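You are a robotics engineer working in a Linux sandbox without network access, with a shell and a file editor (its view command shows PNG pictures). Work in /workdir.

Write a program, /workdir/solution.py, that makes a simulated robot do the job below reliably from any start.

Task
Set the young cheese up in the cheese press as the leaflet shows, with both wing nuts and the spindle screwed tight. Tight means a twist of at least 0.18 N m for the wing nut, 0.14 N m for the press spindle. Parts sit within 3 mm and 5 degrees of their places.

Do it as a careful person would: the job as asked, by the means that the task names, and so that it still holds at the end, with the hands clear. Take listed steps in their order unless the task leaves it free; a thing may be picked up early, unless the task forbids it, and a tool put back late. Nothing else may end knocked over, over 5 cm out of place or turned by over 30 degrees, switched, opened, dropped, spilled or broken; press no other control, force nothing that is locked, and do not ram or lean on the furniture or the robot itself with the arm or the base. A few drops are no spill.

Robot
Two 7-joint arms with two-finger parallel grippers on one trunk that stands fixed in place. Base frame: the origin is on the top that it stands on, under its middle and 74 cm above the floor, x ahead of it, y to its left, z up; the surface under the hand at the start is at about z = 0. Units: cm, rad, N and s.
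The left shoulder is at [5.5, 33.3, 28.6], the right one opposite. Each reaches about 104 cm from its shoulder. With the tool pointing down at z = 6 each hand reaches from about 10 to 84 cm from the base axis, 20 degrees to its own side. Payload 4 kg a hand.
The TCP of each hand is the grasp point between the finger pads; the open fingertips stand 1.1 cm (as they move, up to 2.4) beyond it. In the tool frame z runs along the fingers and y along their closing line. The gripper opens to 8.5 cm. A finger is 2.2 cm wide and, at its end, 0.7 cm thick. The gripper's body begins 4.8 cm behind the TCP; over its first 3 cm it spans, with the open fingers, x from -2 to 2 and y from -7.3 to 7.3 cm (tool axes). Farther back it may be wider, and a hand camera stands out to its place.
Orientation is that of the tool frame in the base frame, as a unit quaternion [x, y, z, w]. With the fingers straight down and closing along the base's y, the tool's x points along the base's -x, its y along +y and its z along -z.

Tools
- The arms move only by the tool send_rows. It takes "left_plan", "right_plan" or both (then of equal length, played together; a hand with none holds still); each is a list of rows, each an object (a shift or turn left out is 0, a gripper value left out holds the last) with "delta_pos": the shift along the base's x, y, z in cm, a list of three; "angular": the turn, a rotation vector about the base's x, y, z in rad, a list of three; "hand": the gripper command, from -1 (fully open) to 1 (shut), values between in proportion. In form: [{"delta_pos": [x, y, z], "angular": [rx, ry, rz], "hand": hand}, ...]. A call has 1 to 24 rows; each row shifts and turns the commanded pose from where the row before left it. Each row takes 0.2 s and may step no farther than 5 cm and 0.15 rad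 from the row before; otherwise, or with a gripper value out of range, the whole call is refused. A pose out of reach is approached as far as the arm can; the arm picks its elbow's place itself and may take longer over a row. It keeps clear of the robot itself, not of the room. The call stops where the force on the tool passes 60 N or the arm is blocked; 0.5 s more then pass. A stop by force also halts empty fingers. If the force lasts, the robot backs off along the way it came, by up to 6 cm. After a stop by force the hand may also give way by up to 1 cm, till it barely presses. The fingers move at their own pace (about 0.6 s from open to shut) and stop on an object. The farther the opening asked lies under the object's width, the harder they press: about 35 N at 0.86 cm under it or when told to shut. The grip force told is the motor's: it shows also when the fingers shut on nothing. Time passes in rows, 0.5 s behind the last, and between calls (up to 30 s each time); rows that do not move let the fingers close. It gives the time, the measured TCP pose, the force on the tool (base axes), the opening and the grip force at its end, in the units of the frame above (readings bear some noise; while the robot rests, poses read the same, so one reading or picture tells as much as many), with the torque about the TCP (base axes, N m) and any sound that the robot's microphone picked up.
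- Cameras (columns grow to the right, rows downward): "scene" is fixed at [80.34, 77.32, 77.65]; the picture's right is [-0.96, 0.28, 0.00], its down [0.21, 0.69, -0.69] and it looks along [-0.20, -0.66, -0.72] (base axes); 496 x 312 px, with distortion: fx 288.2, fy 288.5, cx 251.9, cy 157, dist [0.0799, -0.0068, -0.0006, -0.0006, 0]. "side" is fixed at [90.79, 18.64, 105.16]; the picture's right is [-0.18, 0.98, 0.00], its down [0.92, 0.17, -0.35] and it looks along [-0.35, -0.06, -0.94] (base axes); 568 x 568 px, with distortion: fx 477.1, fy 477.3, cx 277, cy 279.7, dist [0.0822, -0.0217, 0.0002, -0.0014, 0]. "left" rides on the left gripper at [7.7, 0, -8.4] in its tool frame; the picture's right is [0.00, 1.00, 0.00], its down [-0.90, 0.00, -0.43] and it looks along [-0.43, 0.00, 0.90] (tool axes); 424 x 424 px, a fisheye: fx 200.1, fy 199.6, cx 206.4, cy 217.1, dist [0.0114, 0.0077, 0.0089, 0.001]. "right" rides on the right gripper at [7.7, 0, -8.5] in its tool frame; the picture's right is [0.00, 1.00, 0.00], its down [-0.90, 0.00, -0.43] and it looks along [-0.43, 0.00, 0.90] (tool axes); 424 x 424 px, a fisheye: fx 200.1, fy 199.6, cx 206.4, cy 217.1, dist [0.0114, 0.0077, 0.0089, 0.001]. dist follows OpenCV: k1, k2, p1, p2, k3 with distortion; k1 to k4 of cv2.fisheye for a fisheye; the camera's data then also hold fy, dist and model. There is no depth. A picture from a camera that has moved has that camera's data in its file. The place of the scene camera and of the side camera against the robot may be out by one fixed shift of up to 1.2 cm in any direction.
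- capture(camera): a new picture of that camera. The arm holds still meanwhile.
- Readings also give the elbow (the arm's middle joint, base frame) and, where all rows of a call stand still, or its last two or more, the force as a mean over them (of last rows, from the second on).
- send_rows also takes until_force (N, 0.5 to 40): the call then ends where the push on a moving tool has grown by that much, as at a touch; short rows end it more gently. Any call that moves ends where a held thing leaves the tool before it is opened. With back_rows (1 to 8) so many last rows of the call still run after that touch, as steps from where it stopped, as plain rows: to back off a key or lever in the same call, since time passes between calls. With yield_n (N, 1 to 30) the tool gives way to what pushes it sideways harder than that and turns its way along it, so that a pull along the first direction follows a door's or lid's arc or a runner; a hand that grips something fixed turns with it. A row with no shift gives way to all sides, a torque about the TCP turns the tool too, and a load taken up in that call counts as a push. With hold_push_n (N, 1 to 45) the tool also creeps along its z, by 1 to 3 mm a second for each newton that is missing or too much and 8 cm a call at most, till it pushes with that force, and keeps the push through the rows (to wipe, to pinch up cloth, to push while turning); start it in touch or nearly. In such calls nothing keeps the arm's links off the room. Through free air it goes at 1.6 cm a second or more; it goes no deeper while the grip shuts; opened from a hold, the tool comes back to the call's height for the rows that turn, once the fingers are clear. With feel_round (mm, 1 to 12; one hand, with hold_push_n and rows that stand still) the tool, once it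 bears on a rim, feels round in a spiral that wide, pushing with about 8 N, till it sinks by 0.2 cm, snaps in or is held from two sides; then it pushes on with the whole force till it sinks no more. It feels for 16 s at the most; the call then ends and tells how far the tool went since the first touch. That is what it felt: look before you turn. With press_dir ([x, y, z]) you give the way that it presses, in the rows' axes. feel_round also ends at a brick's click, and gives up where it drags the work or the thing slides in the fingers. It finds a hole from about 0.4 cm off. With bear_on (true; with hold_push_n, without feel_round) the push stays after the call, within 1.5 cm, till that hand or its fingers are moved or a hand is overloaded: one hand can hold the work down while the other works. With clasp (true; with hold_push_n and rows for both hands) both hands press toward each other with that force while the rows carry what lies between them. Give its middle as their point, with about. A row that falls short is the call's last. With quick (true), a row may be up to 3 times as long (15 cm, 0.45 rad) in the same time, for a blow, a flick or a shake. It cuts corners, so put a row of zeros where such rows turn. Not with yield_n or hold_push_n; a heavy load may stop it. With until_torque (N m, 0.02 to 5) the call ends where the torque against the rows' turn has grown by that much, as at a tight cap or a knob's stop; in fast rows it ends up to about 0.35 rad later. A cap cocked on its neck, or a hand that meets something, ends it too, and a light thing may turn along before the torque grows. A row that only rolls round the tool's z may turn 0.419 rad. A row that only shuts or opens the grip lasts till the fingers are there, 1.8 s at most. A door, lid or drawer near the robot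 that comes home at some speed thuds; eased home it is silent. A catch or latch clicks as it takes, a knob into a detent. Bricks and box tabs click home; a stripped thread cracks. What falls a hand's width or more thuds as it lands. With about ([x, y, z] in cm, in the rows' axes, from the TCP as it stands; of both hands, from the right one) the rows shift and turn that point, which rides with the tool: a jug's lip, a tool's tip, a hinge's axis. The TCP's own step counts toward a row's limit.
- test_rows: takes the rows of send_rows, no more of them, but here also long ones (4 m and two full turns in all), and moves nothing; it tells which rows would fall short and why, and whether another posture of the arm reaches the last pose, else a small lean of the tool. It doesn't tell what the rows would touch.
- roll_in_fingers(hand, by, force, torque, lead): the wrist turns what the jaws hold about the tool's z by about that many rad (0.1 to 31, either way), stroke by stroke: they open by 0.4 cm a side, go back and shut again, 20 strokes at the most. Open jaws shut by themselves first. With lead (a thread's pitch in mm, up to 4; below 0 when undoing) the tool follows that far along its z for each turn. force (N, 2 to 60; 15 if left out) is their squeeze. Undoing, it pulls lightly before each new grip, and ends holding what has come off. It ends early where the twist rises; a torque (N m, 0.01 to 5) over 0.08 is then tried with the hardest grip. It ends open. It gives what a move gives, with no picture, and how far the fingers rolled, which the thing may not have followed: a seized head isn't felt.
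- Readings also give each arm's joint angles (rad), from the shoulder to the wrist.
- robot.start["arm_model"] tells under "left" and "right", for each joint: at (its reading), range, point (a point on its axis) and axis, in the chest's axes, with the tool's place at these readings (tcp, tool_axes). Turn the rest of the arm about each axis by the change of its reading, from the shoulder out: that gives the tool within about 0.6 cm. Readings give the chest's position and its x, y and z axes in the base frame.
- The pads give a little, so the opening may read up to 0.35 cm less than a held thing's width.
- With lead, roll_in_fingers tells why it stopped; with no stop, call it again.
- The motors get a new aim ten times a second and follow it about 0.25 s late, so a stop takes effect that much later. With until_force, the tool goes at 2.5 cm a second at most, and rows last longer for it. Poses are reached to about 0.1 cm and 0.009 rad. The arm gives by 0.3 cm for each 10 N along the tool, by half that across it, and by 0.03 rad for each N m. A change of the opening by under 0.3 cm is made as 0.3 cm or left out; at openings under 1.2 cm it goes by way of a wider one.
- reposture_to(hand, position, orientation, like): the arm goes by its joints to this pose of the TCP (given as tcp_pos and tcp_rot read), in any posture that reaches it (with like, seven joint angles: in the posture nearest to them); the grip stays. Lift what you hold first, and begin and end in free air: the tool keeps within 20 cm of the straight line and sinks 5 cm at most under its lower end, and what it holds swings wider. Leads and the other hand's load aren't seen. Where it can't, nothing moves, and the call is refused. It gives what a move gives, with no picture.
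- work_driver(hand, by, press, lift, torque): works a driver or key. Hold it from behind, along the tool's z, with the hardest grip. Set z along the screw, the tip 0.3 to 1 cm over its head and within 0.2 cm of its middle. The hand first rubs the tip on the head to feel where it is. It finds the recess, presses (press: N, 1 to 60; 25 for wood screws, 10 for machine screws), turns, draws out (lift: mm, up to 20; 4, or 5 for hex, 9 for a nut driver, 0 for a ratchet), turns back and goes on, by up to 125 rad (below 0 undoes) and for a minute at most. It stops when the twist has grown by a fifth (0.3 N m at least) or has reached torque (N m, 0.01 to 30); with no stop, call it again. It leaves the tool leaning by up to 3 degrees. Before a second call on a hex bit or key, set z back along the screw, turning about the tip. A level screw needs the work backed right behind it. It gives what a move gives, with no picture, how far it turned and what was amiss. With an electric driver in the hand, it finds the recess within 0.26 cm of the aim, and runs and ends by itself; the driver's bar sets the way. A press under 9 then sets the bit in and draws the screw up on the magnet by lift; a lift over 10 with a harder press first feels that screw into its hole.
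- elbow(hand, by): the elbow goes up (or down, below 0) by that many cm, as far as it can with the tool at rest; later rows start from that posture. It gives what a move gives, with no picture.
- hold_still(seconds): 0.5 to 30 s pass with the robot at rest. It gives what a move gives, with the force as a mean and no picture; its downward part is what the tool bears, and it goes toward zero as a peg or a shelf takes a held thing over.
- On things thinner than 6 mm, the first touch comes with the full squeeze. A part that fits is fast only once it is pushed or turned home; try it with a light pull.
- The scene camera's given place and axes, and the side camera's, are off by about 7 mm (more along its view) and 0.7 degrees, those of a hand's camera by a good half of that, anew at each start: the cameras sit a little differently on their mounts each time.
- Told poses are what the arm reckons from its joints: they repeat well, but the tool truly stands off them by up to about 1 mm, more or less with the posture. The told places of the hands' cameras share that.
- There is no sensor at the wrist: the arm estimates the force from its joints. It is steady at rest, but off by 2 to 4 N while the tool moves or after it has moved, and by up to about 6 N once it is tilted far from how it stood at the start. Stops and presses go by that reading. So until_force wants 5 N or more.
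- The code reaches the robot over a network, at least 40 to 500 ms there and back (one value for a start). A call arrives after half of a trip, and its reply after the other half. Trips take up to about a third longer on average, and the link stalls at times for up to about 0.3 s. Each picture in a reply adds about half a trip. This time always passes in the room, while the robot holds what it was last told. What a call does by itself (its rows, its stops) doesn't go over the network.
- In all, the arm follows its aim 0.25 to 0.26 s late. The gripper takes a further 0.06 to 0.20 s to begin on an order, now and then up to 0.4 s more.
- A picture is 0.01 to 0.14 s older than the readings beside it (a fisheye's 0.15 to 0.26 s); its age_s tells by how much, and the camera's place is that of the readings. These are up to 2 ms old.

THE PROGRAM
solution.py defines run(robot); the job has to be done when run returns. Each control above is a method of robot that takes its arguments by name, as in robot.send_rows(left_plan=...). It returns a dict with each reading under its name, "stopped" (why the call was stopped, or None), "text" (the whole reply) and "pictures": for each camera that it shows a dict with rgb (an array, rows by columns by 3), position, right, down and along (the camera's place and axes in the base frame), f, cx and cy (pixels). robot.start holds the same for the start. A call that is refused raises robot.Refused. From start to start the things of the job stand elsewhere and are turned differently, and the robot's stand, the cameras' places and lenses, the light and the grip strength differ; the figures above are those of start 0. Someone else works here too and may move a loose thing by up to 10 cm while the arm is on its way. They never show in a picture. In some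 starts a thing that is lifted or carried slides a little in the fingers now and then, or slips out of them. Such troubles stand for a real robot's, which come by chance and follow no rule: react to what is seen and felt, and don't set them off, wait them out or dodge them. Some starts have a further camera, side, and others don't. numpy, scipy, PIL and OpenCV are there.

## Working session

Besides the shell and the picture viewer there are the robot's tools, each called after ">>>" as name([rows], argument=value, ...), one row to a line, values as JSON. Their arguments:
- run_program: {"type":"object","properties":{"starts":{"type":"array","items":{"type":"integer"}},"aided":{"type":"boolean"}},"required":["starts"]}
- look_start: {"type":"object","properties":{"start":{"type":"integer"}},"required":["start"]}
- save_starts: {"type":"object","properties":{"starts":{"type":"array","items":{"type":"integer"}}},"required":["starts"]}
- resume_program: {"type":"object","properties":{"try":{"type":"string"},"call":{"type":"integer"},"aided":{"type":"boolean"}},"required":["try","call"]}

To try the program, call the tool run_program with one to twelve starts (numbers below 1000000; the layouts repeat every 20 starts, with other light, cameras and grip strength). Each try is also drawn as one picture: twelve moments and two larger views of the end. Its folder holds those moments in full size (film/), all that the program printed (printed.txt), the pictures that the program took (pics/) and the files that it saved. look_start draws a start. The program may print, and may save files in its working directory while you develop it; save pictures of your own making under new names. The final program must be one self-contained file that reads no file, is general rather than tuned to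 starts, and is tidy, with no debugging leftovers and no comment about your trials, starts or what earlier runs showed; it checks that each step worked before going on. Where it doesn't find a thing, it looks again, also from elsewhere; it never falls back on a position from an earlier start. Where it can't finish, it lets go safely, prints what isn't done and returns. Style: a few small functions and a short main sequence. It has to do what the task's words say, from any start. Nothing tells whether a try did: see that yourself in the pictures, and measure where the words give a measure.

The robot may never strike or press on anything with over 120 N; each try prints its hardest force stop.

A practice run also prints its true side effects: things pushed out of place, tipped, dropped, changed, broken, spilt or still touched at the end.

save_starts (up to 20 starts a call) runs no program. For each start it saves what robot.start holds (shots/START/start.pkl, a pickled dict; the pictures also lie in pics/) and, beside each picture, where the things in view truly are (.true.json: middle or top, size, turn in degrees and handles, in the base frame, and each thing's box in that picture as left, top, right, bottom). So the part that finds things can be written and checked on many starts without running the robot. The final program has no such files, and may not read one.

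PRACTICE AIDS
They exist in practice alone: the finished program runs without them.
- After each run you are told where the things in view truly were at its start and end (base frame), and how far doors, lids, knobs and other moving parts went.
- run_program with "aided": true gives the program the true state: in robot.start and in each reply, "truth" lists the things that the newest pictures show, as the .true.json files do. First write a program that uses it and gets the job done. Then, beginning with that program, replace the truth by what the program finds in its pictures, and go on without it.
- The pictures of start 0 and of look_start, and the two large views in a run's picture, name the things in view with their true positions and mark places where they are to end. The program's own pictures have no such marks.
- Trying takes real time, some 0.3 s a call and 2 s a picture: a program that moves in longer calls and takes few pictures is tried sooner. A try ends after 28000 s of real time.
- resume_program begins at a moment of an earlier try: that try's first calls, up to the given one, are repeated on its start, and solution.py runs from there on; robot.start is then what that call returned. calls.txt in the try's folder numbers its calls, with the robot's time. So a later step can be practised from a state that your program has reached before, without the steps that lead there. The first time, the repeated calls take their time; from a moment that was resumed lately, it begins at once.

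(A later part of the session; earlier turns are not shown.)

View /workdir/tmp/leaf.png

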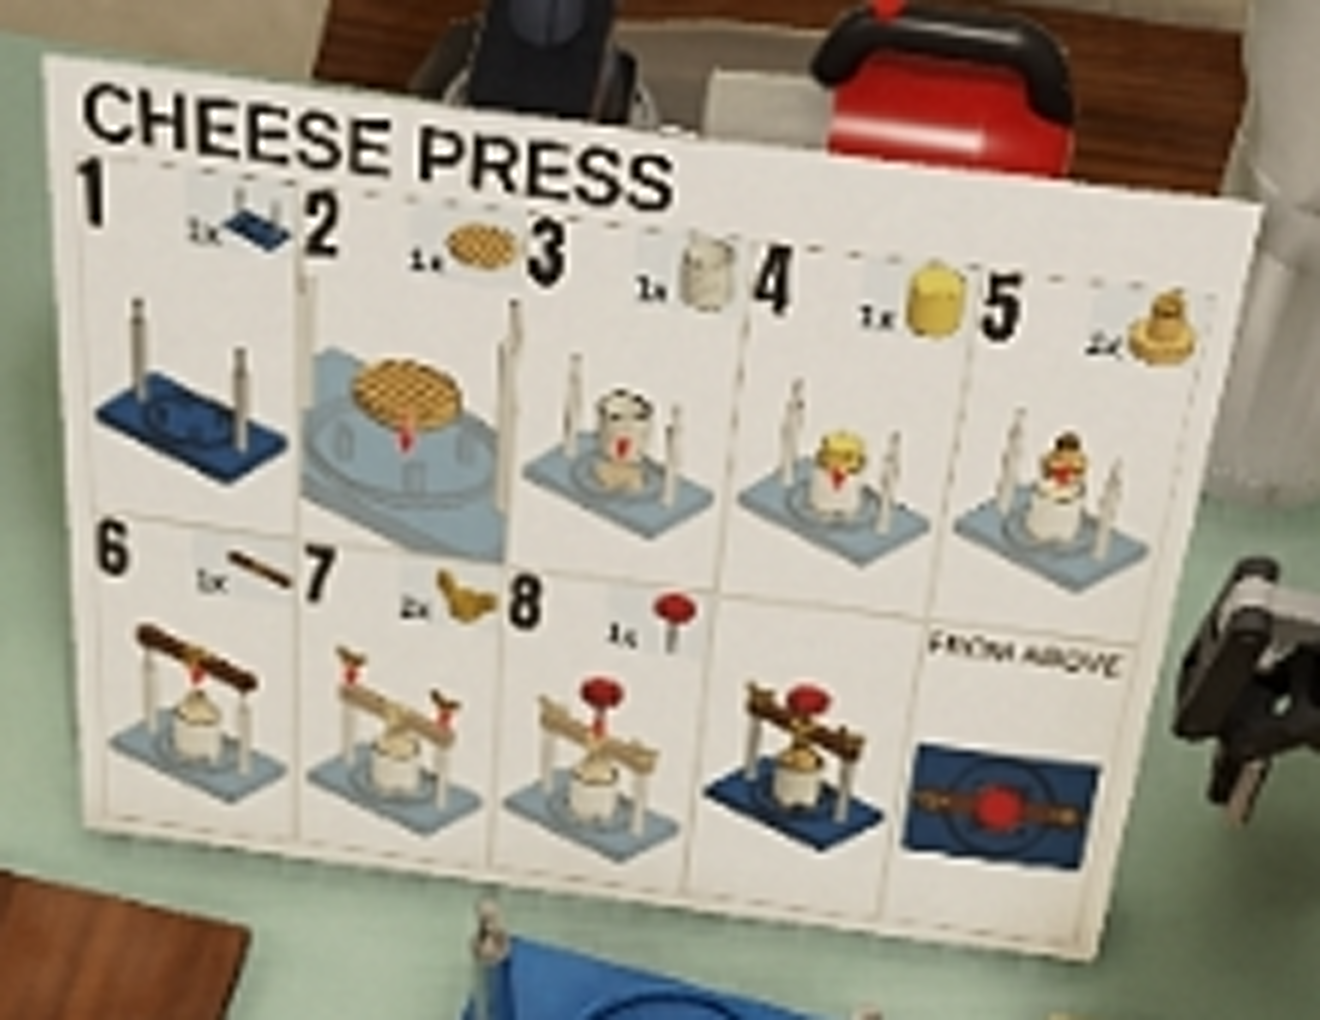

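View /workdir/tmp/parts.png

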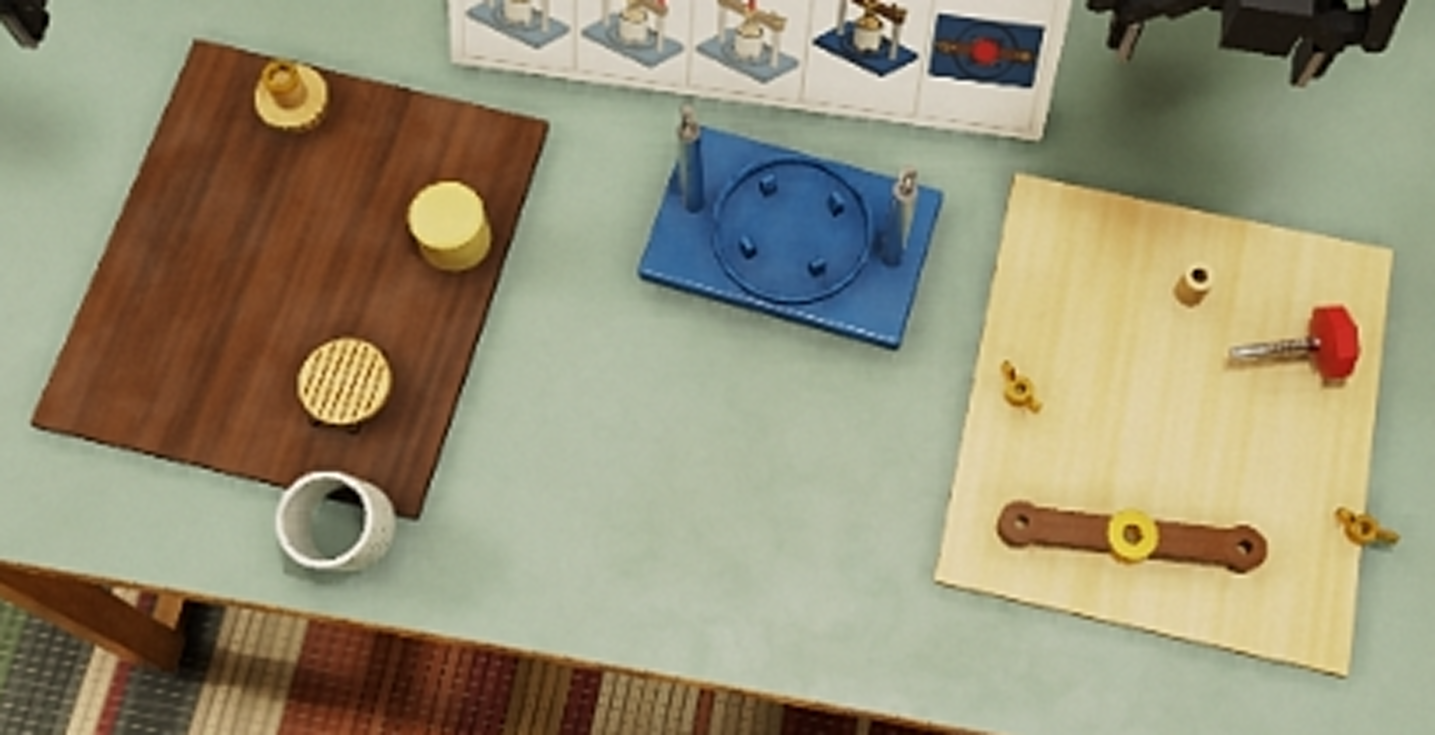

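View /workdir/tmp/side0.png

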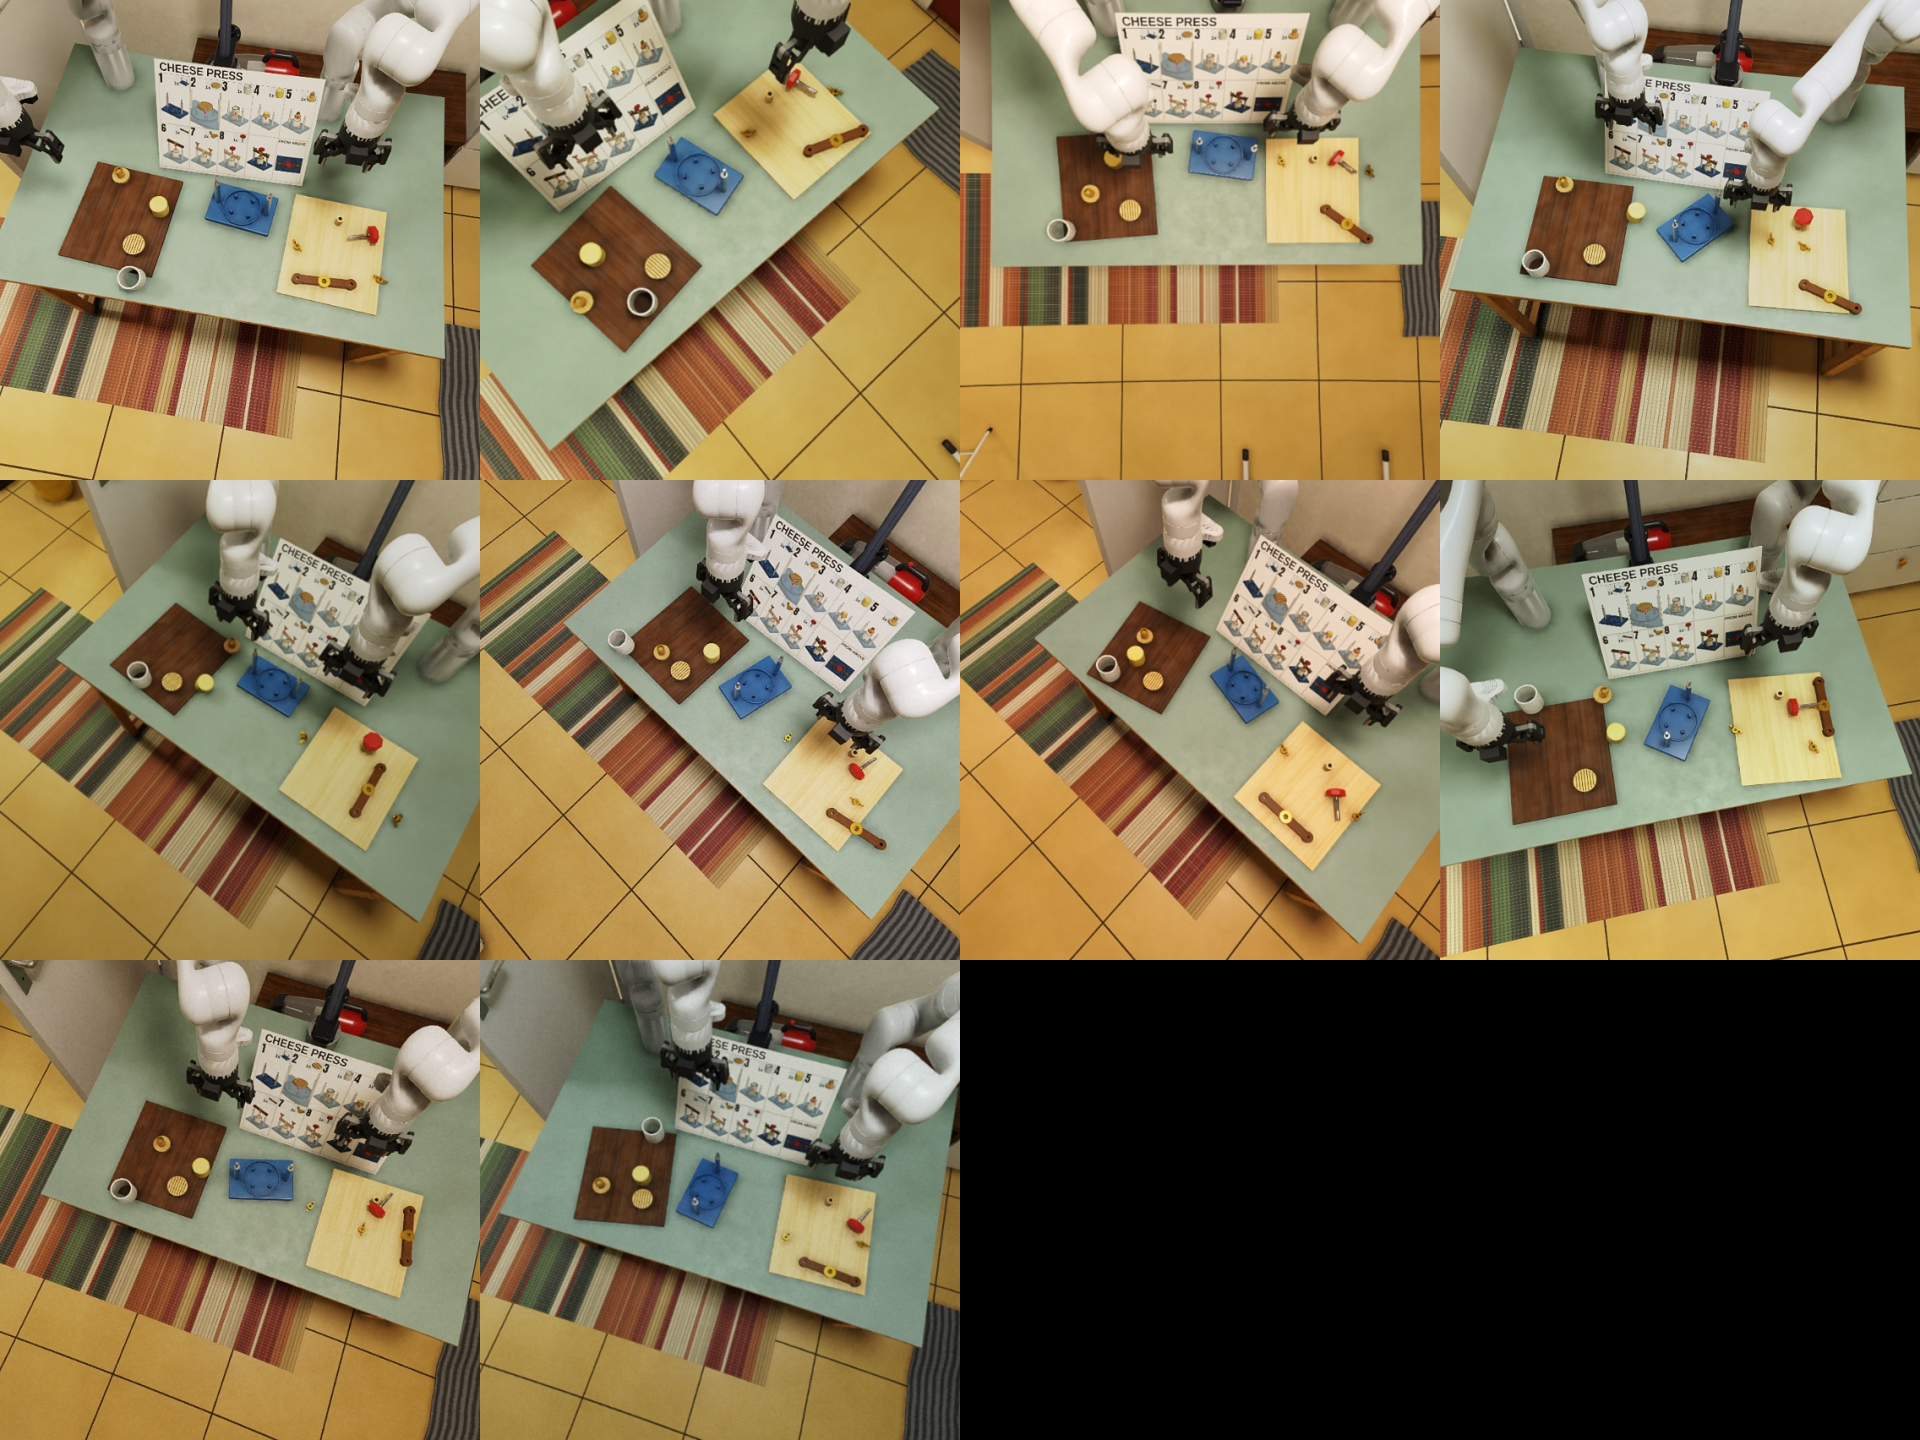

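View /workdir/tmp/side1.png

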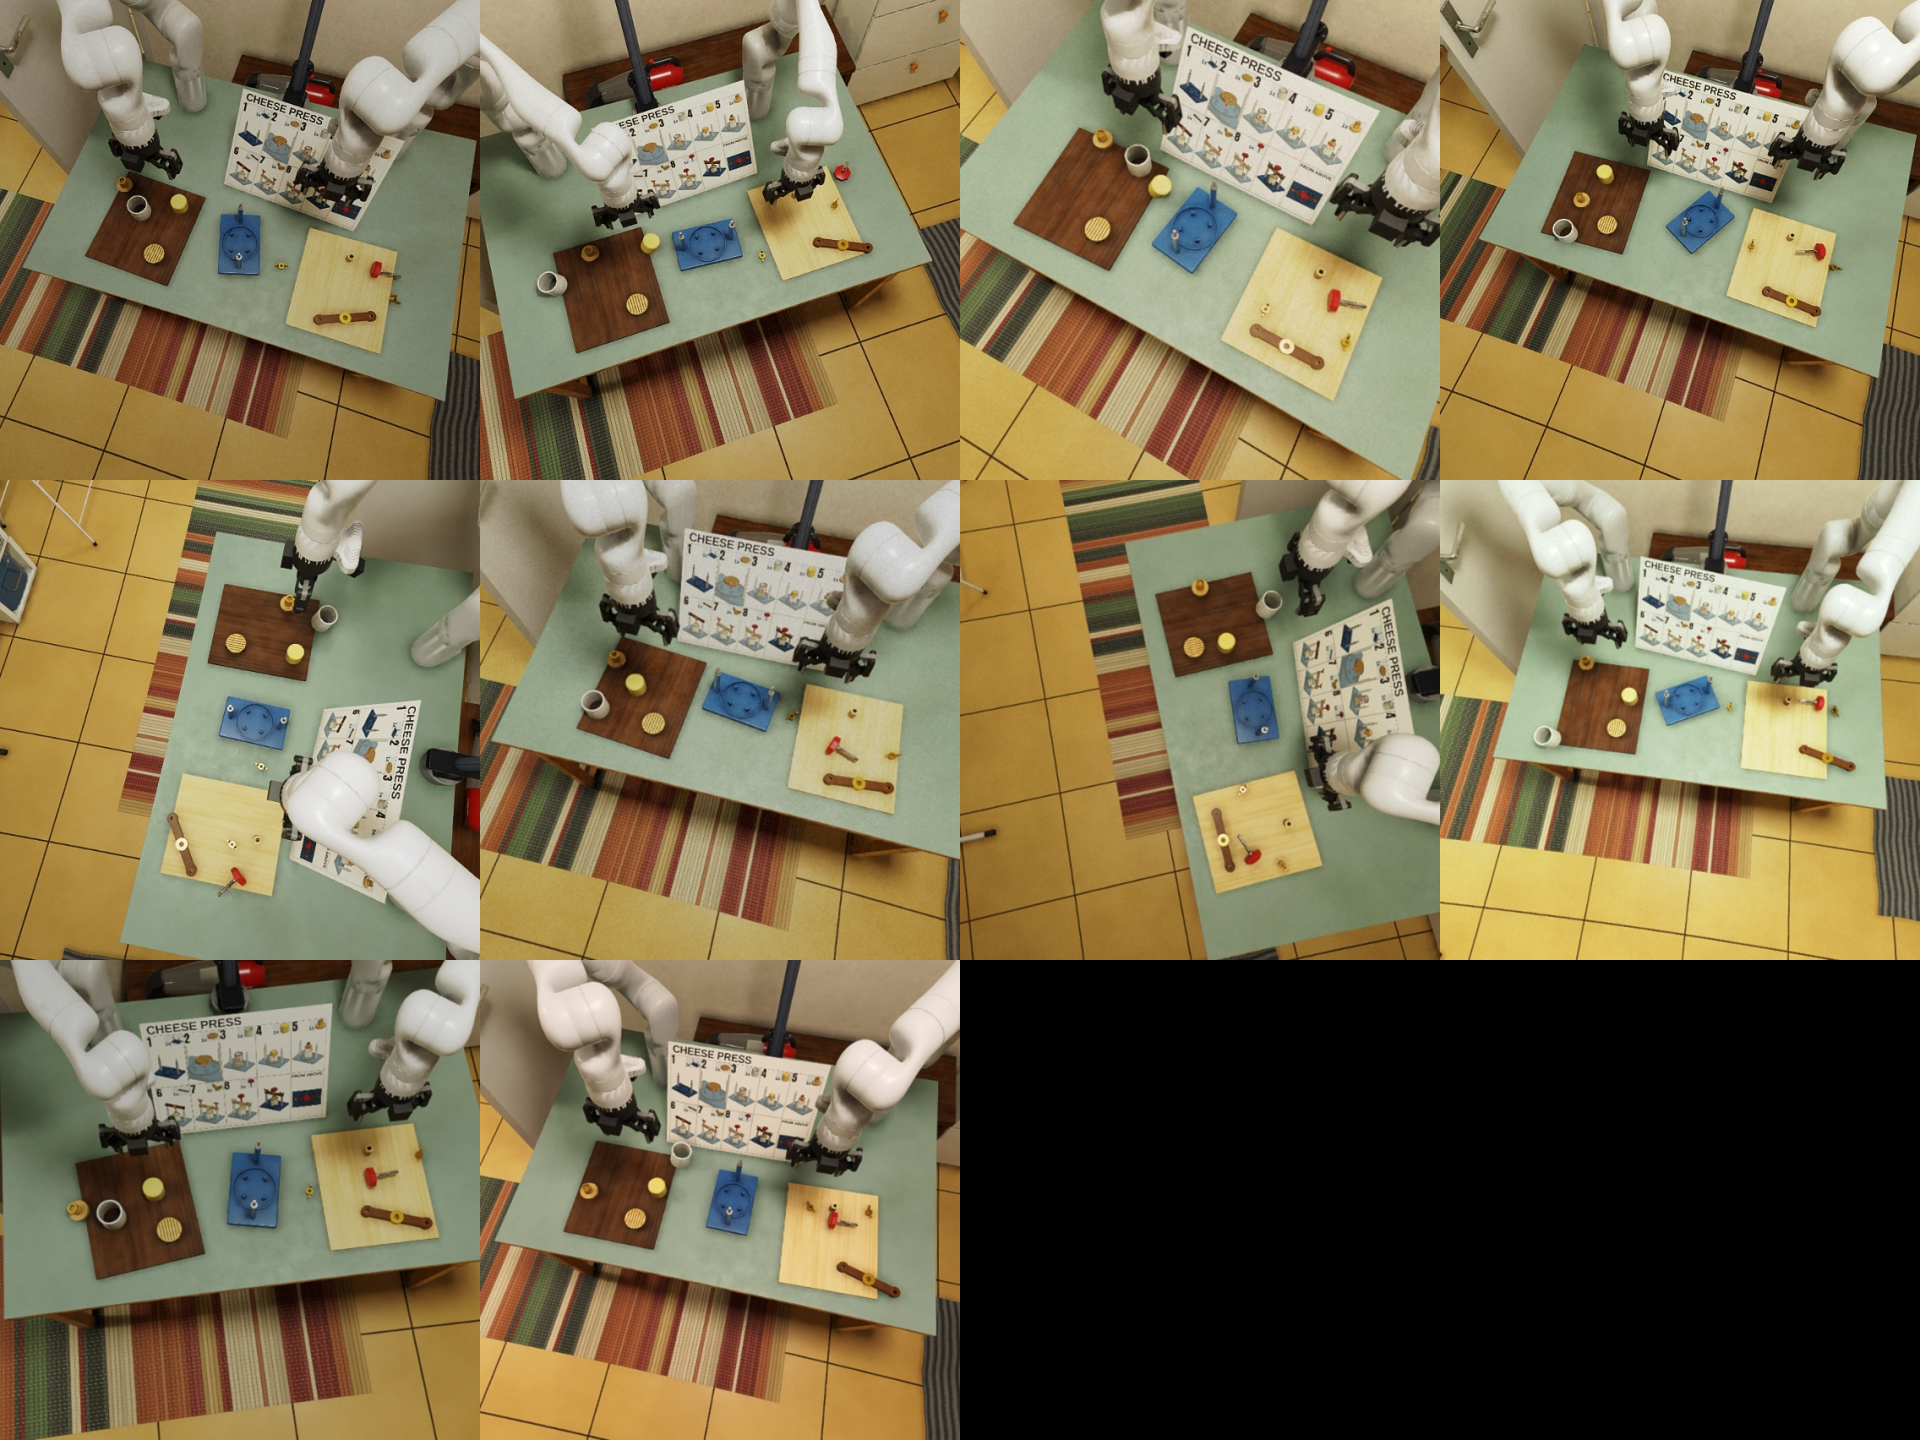

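>>> look_start(start=11)

```text
t: 0.0
left_tcp_pos: [48.07, 25.37, 25.86]
left_tcp_rot: [-0.001, 1.0, 0.0, 0.0]
left_force: [0.0, 0.0, 0.0]
left_wrist_torque: [0.0, 0.0, 0.0]
left_grip_width: 8.51
left_finger_force: 0.0
left_joint angles: [-0.18, 0.375, -0.501, 1.607, 0.19, 1.208, 2.78]
left_elbow: [20.71, 36.31, 67.9]
right_tcp_pos: [43.93, -13.69, 30.74]
right_tcp_rot: [0.0, 1.0, 0.0, 0.001]
right_force: [0.0, 0.0, 0.0]
right_wrist_torque: [0.0, 0.0, 0.0]
right_grip_width: 8.51
right_finger_force: 0.0
right_joint angles: [0.007, 0.358, -0.656, 1.499, 0.22, 1.358, 2.463]
right_elbow: [20.4, -33.6, 68.12]
chest position: [-0.0, -0.02, 28.57]
chest axes: [[1.0, 0.0004, 0.0], [-0.0004, 1.0, 0.0], [0.0, 0.0, 1.0]]
pictures: runs/002_start11/pics/000_scene.png, runs/002_start11/pics/000_right.png, runs/002_start11/pics/000_left.png, runs/002_start11/pics/000_side.png
```

```bash
mkdir -p /workdir/dev; cd /workdir; cat > dev/base.py <<'EOF'
import numpy as np, cv2, pickle, time
from scipy.spatial.transform import Rotation as Rot
DOWN = np.diag([-1., 1., -1.])
def rz(a): return Rot.from_rotvec([0,0,a]).as_matrix()
def rv(v): return Rot.from_rotvec(v).as_matrix()
class Dev:
    def __init__(s, robot):
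        s.r = robot; s.st = robot.start; s.n = 0; s.log = []
    def pose(s, h):
        return np.array(s.st[h+'_tcp_pos']), Rot.from_quat(s.st[h+'_tcp_rot']).as_matrix()
    def rows(s, h, p, R=None, step=4.0, turn=0.14, hand=None):
        p0, R0 = s.pose(h)
        if R is None: R = R0
        d = np.array(p) - p0; w = Rot.from_matrix(R @ R0.T).as_rotvec()
        n = int(max(1, np.ceil(np.linalg.norm(d)/step), np.ceil(np.linalg.norm(w)/turn)))
        row = {'delta_pos': (d/n).tolist(), 'angular': (w/n).tolist()}
        if hand is not None: row['hand'] = hand
        return [row]*n
    def send(s, h, rows, **k):
        for i in range(0, len(rows), 24):
            s.st = s.r.send_rows(**{h+'_plan': rows[i:i+24]}, **k)
            if s.st['stopped']: print('STOP', s.st['stopped']); break
        return s.st
    def go(s, h, p, R=None, step=4.0, turn=0.14, hand=None, **k):
        s.send(h, s.rows(h, p, R, step, turn, hand), **k)
        q, Q = s.pose(h)
        print(h, 'go', np.round(p,2), '->', q, 'F', s.st[h+'_force'], 'w', s.st[h+'_grip_width'], 't', s.st['t'], 'pics', list(s.st.get('pictures',{})))
    def shot(s, cam, name=None):
        r = s.r.capture(camera=cam)
        p = r['pictures'][cam]
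        s.log.append((name, cam, p, {k:v for k,v in r.items() if k!='pictures'}))
        return p
    def save(s, f='log.pkl'):
        pickle.dump(s.log, open(f,'wb'))
def truth(st, name):
    return [t for t in st['truth'] if t['name']==name]
def look_pose(target, dist, az, el):
    """tool pose whose camera looks at target from dist, heading az, looking down by el"""
    a = np.array([np.cos(az)*np.cos(el), np.sin(az)*np.cos(el), -np.sin(el)])
    right = np.array([-np.sin(az), np.cos(az), 0.])
    down = np.cross(a, right)
    C = np.stack([right, down, a], 1)
    Ct = np.array([[0,1,0],[-0.9026,0,-0.4305],[-0.4305,0,0.9026]]).T
    R = C @ Ct.T
    return np.array(target) - a*dist - R @ np.array([7.7,0,-8.45]), R
EOF
cat > dev/e1.py <<'EOF'
def run(robot):
    d = Dev(robot)
    print(type(robot.start['truth']), robot.start['truth'])
    print([m for m in dir(robot) if not m.startswith('_')])
    T = {t['name']: np.array(t['centre']) for t in robot.start['truth']}
    print(robot.capture(camera='left')['text'])
    for h, names in (('right', ['draining disc','cheese mould','young cheese','wooden follower']), ('left', ['crossbar','wing nut','press spindle'])):
        for n in names:
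            c = T[n]
            p,R = d.pose(h)
            d.go(h, [c[0], c[1], 16], DOWN)
            d.go(h, [c[0], c[1], c[2]+6], DOWN)
            d.shot(h, n+' a')
            d.go(h, [c[0]+5, c[1], c[2]+6], DOWN)
            d.shot(h, n+' b')
            d.go(h, [c[0], c[1], 16], DOWN)
    print(d.st['text'])
    c = T['cheese press']
    d.go('left', [c[0], 35, 22], DOWN)
    d.go('left', [c[0]+3, c[1], 20], DOWN); d.shot('left','press a')
    d.go('left', [c[0]+3, c[1]+7, 18], DOWN); d.shot('left','press b')
    d.go('left', [c[0]+3, c[1], 20], DOWN)
    d.go('left', [c[0]+12, c[1], 20], DOWN)
    d.go('left', [c[0]+12, c[1], 6], DOWN); d.shot('left','press c')
    d.go('left', [c[0]+12, c[1], 20], DOWN)
    d.save()
EOF
cat dev/base.py dev/e1.py > solution.py
```

```text
(no output)
```

>>> run_program(starts=[0], aided=true)

```text
start 0: the program ran to its end; ended at 67 s after 53 calls; force stops 0; side effects: none; picture: runs/003_start0/film.png
truly, at the start (base frame, cm): cheese press middle [44.3, 12.9, 7.5], turned -97.0 degrees; draining disc middle [60.3, -13.8, 2.0], turned 86.0 degrees; cheese mould middle [69.7, -11.5, 3.3], turned -109.0 degrees; young cheese middle [48.6, -9.5, 3.0], turned -32.0 degrees; wooden follower middle [40.5, -23.0, 2.8], turned 67.0 degrees; crossbar middle [61.4, 37.6, 1.6], turned -86.0 degrees; press spindle middle [47.5, 46.1, 3.3], turned -72.0 degrees; wing nut middle [52.9, 29.5, 1.9], turned 43.0 degrees; wing nut middle [58.3, 52.0, 1.9], turned -108.0 degrees; mould parts board middle [52.4, -19.3, 0.8], turned 86.0 degrees; spindle parts board middle [52.1, 39.6, 1.9], turned 87.0 degrees; cheese press leaflet middle [24.8, 7.6, 13.3], turned 92.0 degrees
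truly, at the end (base frame, cm): cheese press middle [44.3, 12.9, 7.5], turned -97.0 degrees; draining disc middle [60.3, -13.8, 2.0], turned 86.0 degrees; cheese mould middle [69.7, -11.5, 3.3], turned -109.0 degrees; young cheese middle [48.6, -9.5, 3.0], turned -32.0 degrees; wooden follower middle [40.5, -23.0, 2.8], turned 67.0 degrees; crossbar middle [61.4, 37.6, 1.6], turned -86.0 degrees; press spindle middle [47.5, 46.1, 3.3], turned -72.0 degrees; wing nut middle [52.9, 29.5, 1.9], turned 43.0 degrees; wing nut middle [58.3, 52.0, 1.9], turned -108.0 degrees; mould parts board middle [52.4, -19.3, 0.8], turned 86.0 degrees; cheese press leaflet middle [24.8, 7.6, 13.3], turned 92.0 degrees; spindle parts board middle [52.1, 39.6, 1.9], turned 87.0 degrees
1.1, -0.7, 0.6] w 8.51 t 29.3 pics []
left go [61.4 37.6 16. ] -> [61.4  37.59 16.07] F [-0.1, -0.1, 0.5] w 8.51 t 32.1 pics []
left go [61.4 37.6  7.6] -> [61.35 37.59  7.63] F [0.0, 0.3, 1.3] w 8.51 t 33.6 pics []
left go [66.4 37.6  7.6] -> [66.37 37.6   7.58] F [-1.4, -0.1, 1.0] w 8.51 t 35.3 pics []
left go [61.4 37.6 16. ] -> [61.43 37.57 15.97] F [0.6, 0.5, 0.1] w 8.51 t 37.9 pics []
left go [58.3 52.  16. ] -> [58.34 52.01 15.98] F [0.9, -1.3, 1.2] w 8.51 t 39.5 pics []
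left go [58.3 52.   7.9] -> [58.39 52.06  7.94] F [-0.8, -0.5, 1.2] w 8.51 t 41.6 pics []
left go [63.3 52.   7.9] -> [63.2  51.96  7.85] F [-0.1, 0.1, 1.0] w 8.51 t 43.3 pics []
left go [58.3 52.  16. ] -> [58.24 52.05 16.11] F [1.6, 0.9, 0.3] w 8.51 t 45.2 pics []
left go [47.5 46.1 16. ] -> [47.54 46.08 16.01] F [1.6, -0.4, 2.3] w 8.51 t 46.9 pics []
left go [47.5 46.1  9.3] -> [47.52 46.    9.23] F [0.9, 0.5, 0.8] w 8.51 t 48.1 pics []
left go [52.5 46.1  9.3] -> [52.56 46.17  9.29] F [-1.8, -0.2, 0.6] w 8.51 t 49.7 pics []
left go [47.5 46.1 16. ] -> [47.37 46.13 16.06] F [0.5, 1.0, 0.4] w 8.51 t 51.6 pics []
t: 51.6
left_tcp_pos: [47.37, 46.13, 16.06]
left_tcp_rot: [0.001, 1.0, 0.002, 0.002]
left_force: [0.5, 1.0, 0.4]
left_wrist_torque: [-0.09, -0.03, -0.08]
left_grip_width: 8.51
left_finger_force: 0.0
left_joint angles: [-1.028, 0.822, -1.244, 1.754, 0.841, 1.206, 2.684]
left_elbow: [20.91, 59.51, 57.71]
right_tcp_pos: [40.51, -23.01, 15.97]
right_tcp_rot: [-0.002, 1.0, 0.001, 0.003]
right_force: [1.3, -1.0, 1.1]
right_wrist_torque: [-0.02, 0.27, 0.11]
right_grip_width: 8.51
right_finger_force: 0.0
right_joint angles: [1.187, 1.145, 1.892, 2.049, -1.054, 1.635, -2.189]
right_elbow: [21.7, 2.18, 45.41]
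left joints allow a turn about the tool's z of: [0.698, -6.283]
chest position: [-0.02, -0.01, 28.59]
chest axes: [[1.0, 0.0, 0.0], [0.0, 1.0, 0.0], [0.0, 0.0, 1.0]]
left go [44.3 35.  22. ] -> [44.35 34.95 22.03] F [-0.3, 1.1, 0.3] w 8.51 t 53.2 pics []
left go [47.3 12.9 20. ] -> [47.31 12.89 19.96] F [0.1, -0.4, 0.3] w 8.51 t 55.2 pics []
left go [47.3 19.9 18. ] -> [47.29 19.91 18.06] F [0.7, -1.4, 0.9] w 8.51 t 57.8 pics []
left go [47.3 12.9 20. ] -> [47.35 13.   19.92] F [1.0, -0.1, 0.2] w 8.51 t 60.1 pics []
left go [56.3 12.9 20. ] -> [56.27 12.81 20.11] F [-0.8, 0.8, 0.8] w 8.51 t 62.3 pics []
left go [56.3 12.9  6. ] -> [56.28 12.82  5.9 ] F [0.2, 1.1, 1.1] w 8.51 t 63.8 pics []
left go [56.3 12.9 20. ] -> [56.23 12.96 19.94] F [0.1, -0.8, 0.1] w 8.51 t 66.6 pics []
```

```bash
cd /workdir; ls runs/003_start0 runs/003_start0/pics; head -c 6000 runs/003_start0/printed.txt | tail -c 4200; head -20 runs/003_start0/calls.txt
cat > dev/mont.py <<'EOF'
import sys,cv2,numpy as np
def mont(ims, cols, out, scale=1, labels=None):
    ims=[cv2.resize(i,None,fx=scale,fy=scale,interpolation=cv2.INTER_CUBIC if scale>1 else cv2.INTER_AREA) if scale!=1 else i.copy() for i in ims]
    H=max(i.shape[0] for i in ims); W=max(i.shape[1] for i in ims)
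    rows=(len(ims)+cols-1)//cols
    M=np.zeros((rows*H,cols*W,3),np.uint8)
    for k,i in enumerate(ims):
        i=np.ascontiguousarray(i)
        if labels: cv2.putText(i,str(labels[k]),(3,14),0,0.5,(0,0,0),3); cv2.putText(i,str(labels[k]),(3,14),0,0.5,(255,255,255),1)
        M[k//cols*H:k//cols*H+i.shape[0],k%cols*W:k%cols*W+i.shape[1]]=i
    cv2.imwrite(out,M)
if __name__=='__main__':
    out,cols,scale=sys.argv[1],int(sys.argv[2]),float(sys.argv[3])
    fs=sys.argv[4:]
    mont([cv2.imread(f) for f in fs],cols,out,scale,[f.split('/')[-1] for f in fs])
EOF
python3 -c "
import sys; sys.path.insert(0,'dev')
from mont import *
import pickle
L=pickle.load(open('runs/003_start0/log.pkl','rb'))
mont([l[2]['rgb'][60:330,70:350,::-1] for l in L[:8]],4,'tmp/a.png',1.7,[l[0] for l in L[:8]])
mont([l[2]['rgb'][60:330,70:350,::-1] for l in L[8:]],3,'tmp/b.png',1.9,[l[0] for l in L[8:]])
"
```

```text
runs/003_start0:
calls.txt
film
film.png
log.pkl
pics
printed.txt
solution.py

runs/003_start0/pics:
000_left.json
000_left.png
000_right.json
000_right.png
000_scene.json
000_scene.png
000_side.json
000_side.png
001_left.json
001_left.png
005_right.json
005_right.png
007_right.json
007_right.png
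012_right.json
012_right.png
014_right.json
014_right.png
019_right.json
019_right.png
021_right.json
021_right.png
026_right.json
026_right.png
028_right.json
028_right.png
033_left.json
033_left.png
035_left.json
035_left.png
040_left.json
040_left.png
043_left.json
043_left.png
047_left.json
047_left.png
050_left.json
050_left.png
055_left.json
055_left.png
057_left.json
057_left.png
062_left.json
062_left.png
': 87.0, 'tilt': 0, 'foot_top_z': [0.0, 3.8]}, {'name': 'cheese press leaflet', 'centre': [24.8, 7.6, 13.3], 'size': [42.0, 19.3, 26.5], 'yaw': 92.0, 'tilt': 0, 'foot_top_z': [0.0, 26.5]}]
['Refused', 'start']
taken
right go [ 60.3 -13.8  16. ] -> [ 60.31 -13.88  16.03] F [-1.4, 0.4, -2.3] w 8.51 t 3.0 pics []
right go [ 60.3 -13.8   8. ] -> [ 60.36 -13.69   8.  ] F [-1.7, 0.0, -0.1] w 8.51 t 5.2 pics []
right go [ 65.3 -13.8   8. ] -> [ 65.26 -13.86   7.94] F [-2.6, 0.9, -0.7] w 8.51 t 7.0 pics []
right go [ 60.3 -13.8  16. ] -> [ 60.27 -13.73  16.07] F [0.4, -0.6, -0.6] w 8.51 t 9.0 pics []
right go [ 69.7 -11.5  16. ] -> [ 69.67 -11.48  15.88] F [-1.1, -0.3, -0.3] w 8.51 t 11.4 pics []
right go [ 69.7 -11.5   9.3] -> [ 69.78 -11.58   9.33] F [0.6, -1.0, -0.1] w 8.51 t 12.8 pics []
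right go [ 74.7 -11.5   9.3] -> [ 70.82 -11.58   9.37] F [0.0, -1.0, -0.6] w 8.51 t 14.2 pics []
right go [ 69.7 -11.5  16. ] -> [ 69.58 -11.31  16.02] F [0.5, -0.8, 1.4] w 8.51 t 16.0 pics []
right go [48.6 -9.5 16. ] -> [48.66 -9.74 16.04] F [0.1, 0.9, 0.6] w 8.51 t 18.1 pics []
right go [48.6 -9.5  9. ] -> [48.61 -9.44  8.95] F [-2.0, -1.0, 0.1] w 8.51 t 19.4 pics []
right go [53.6 -9.5  9. ] -> [53.64 -9.53  8.98] F [-1.3, 0.8, -1.9] w 8.51 t 21.0 pics []
right go [48.6 -9.5 16. ] -> [48.6  -9.47 16.05] F [-0.6, -1.2, -0.9] w 8.51 t 23.0 pics []
right go [ 40.5 -23.   16. ] -> [ 40.48 -23.03  15.99] F [-0.4, 0.5, -0.3] w 8.51 t 24.6 pics []
right go [ 40.5 -23.    8.8] -> [ 40.49 -23.09   8.8 ] F [-0.5, -0.4, 1.8] w 8.51 t 25.8 pics []
right go [ 45.5 -23.    8.8] -> [ 45.47 -22.88   8.83] F [-1.0, -2.3, 0.6] w 8.51 t 27.4 pics []
right go [ 40.5 -23.   16. ] -> [ 40.42 -23.    16.07] F [1.1, -0.7, 0.6] w 8.51 t 29.3 pics []
left go [61.4 37.6 16. ] -> [61.4  37.59 16.07] F [-0.1, -0.1, 0.5] w 8.51 t 32.1 pics []
left go [61.4 37.6  7.6] -> [61.35 37.59  7.63] F [0.0, 0.3, 1.3] w 8.51 t 33.6 pics []
left go [66.4 37.6  7.6] -> [66.37 37.6   7.58] F [-1.4, -0.1, 1.0] w 8.51 t 35.3 pics []
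left go [61.4 37.6 16. ] -> [61.43 37.57 15.97] F [0.6, 0.5, 0.1] w 8.51 t 37.9 pics []
left go [58.3 52.  16. ] -> [58.34 52.01 15.98] F [0.9, -1.3, 1.2] w 8.51 t 39.5 pics []
left go [58.3 52.   7.9] -> [58.39 52.06  7.94] F [-0.8, -0.5, 1.2] w 8.51 t 41.6 pics []
left go [63.3 52.   7.9] -> [63.2  51.96  7.85] F [-0.1, 0.1, 1.0] w 8.51 t 43.3 pics []
left go [58.3 52.  16. ] -> [58.24 52.05 16.11] F [1.6, 0.9, 0.3] w 8.51 t 45.2 pics []
left go [47.5 46.1 16. ] -> [47.54 46.08 16.01] F [1.6, -0.4, 2.3] w 8.51 t 46.9 pics []
left go [47.5 46.1  9.3] -> [47.52 46.    9.23] F [0.9, 0.5, 0.8] w 8.51 t 48.1 pics []
left go [52.5 46.1  9.3] -> [52.56 46.17  9.29] F [-1.8, -0.2, 0.6] w 8.51 t 49.7 pics []
left go [47.5 46.1 16. ] -> [47.37 46.13 16.06] F [0.5, 1.0, 0.4] w 8.51 t 51.6 pics []
t: 51.6
left_tcp_pos: [47.37, 46.13, 16.06]
left_tcp_rot: [0.001, 1.0, 0.002, 0.002]
left_force: [0.5, 1.0, 0.4]
left_wrist_torque: [-0.09, -0.03, -0.08]
left_grip_width: 8.51
left_finger_force: 0.0
left_joint angles: [-1.028, 0.822, -1.244, 1.754, 0.841, 1.206, 2.684]
left_elbow: [20.91, 59.51, 57.71]
right_tcp_pos: [40.51, -23.01, 15.97]
right_tcp_rot: [-0.002, 1.0, 0.001, 0.003]
right_force: [1.3, -1.0, 1.1]
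right_wrist_torque: [-0.02, 0.27, 0.11]
right_grip_width: 8.51
right_finger_force: 0.0
right_joint angles: [1.187, 1.145, 1.892, 2.049, -1.054, 1.635, -2.189]
right_elbow: [21.7, 2.18, 45.41]
left joints allow a turn about the tool's z of: [0.698, -6.283]
chest position: [-0.02, -0.01, 28.59]
chest axes: [[1.0, 0.0, 0.0], [0.0, 1.0, 0.0], [0.0, 0.0, 1.0]]
left go [44.3 35.  22. ] -> [44.35 34.95 22.03] F [-0.3, 1.1, 0.3] w 8.51 t 53.2 pics []
left go [47.3 12.9 20. ] -> [47.31 12.89 19.96] F [0.1, -0.4, 0.3] w 8.51 t 55.2 pics []
left go [47.3 19.9 18. ] -> [47.29 19.91 18.06] F [0.7, -1.4, 0.9] w 8.51 t 57.8 pics []
left go [47.3 12.9 20. ] -> [47.35 13.   19.92] F [1.0, -0.1, 0.2] w 8.51 t 60.1 pics []
left go [56.3 12.9 20. ] -> [56.27 12.81 20.11] F [-0.8, 0.8, 0.8] w 8.51 t 62.3 pics []
left go [56.3 12.9  6. ] -> [56.28 12.82  5.9 ] F [0.2, 1.1, 1.1] w 8.51 t 63.8 pics []
left go [56.3 12.9 20. ] -> [56.23 12.96 19.94] F [0.1, -0.8, 0.1] w 8.51 t 66.6 pics []
1 0.2 s capture
2 3.0 s send_rows
3 5.2 s send_rows
4 5.5 s capture
5 7.0 s send_rows
6 7.3 s capture
7 9.0 s send_rows
8 11.4 s send_rows
9 12.8 s send_rows
10 13.0 s capture
11 14.2 s send_rows
12 14.4 s capture
13 16.0 s send_rows
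14 18.1 s send_rows
15 19.4 s send_rows
16 19.7 s capture
17 21.0 s send_rows
18 21.3 s capture
19 23.0 s send_rows
20 24.6 s send_rows
```

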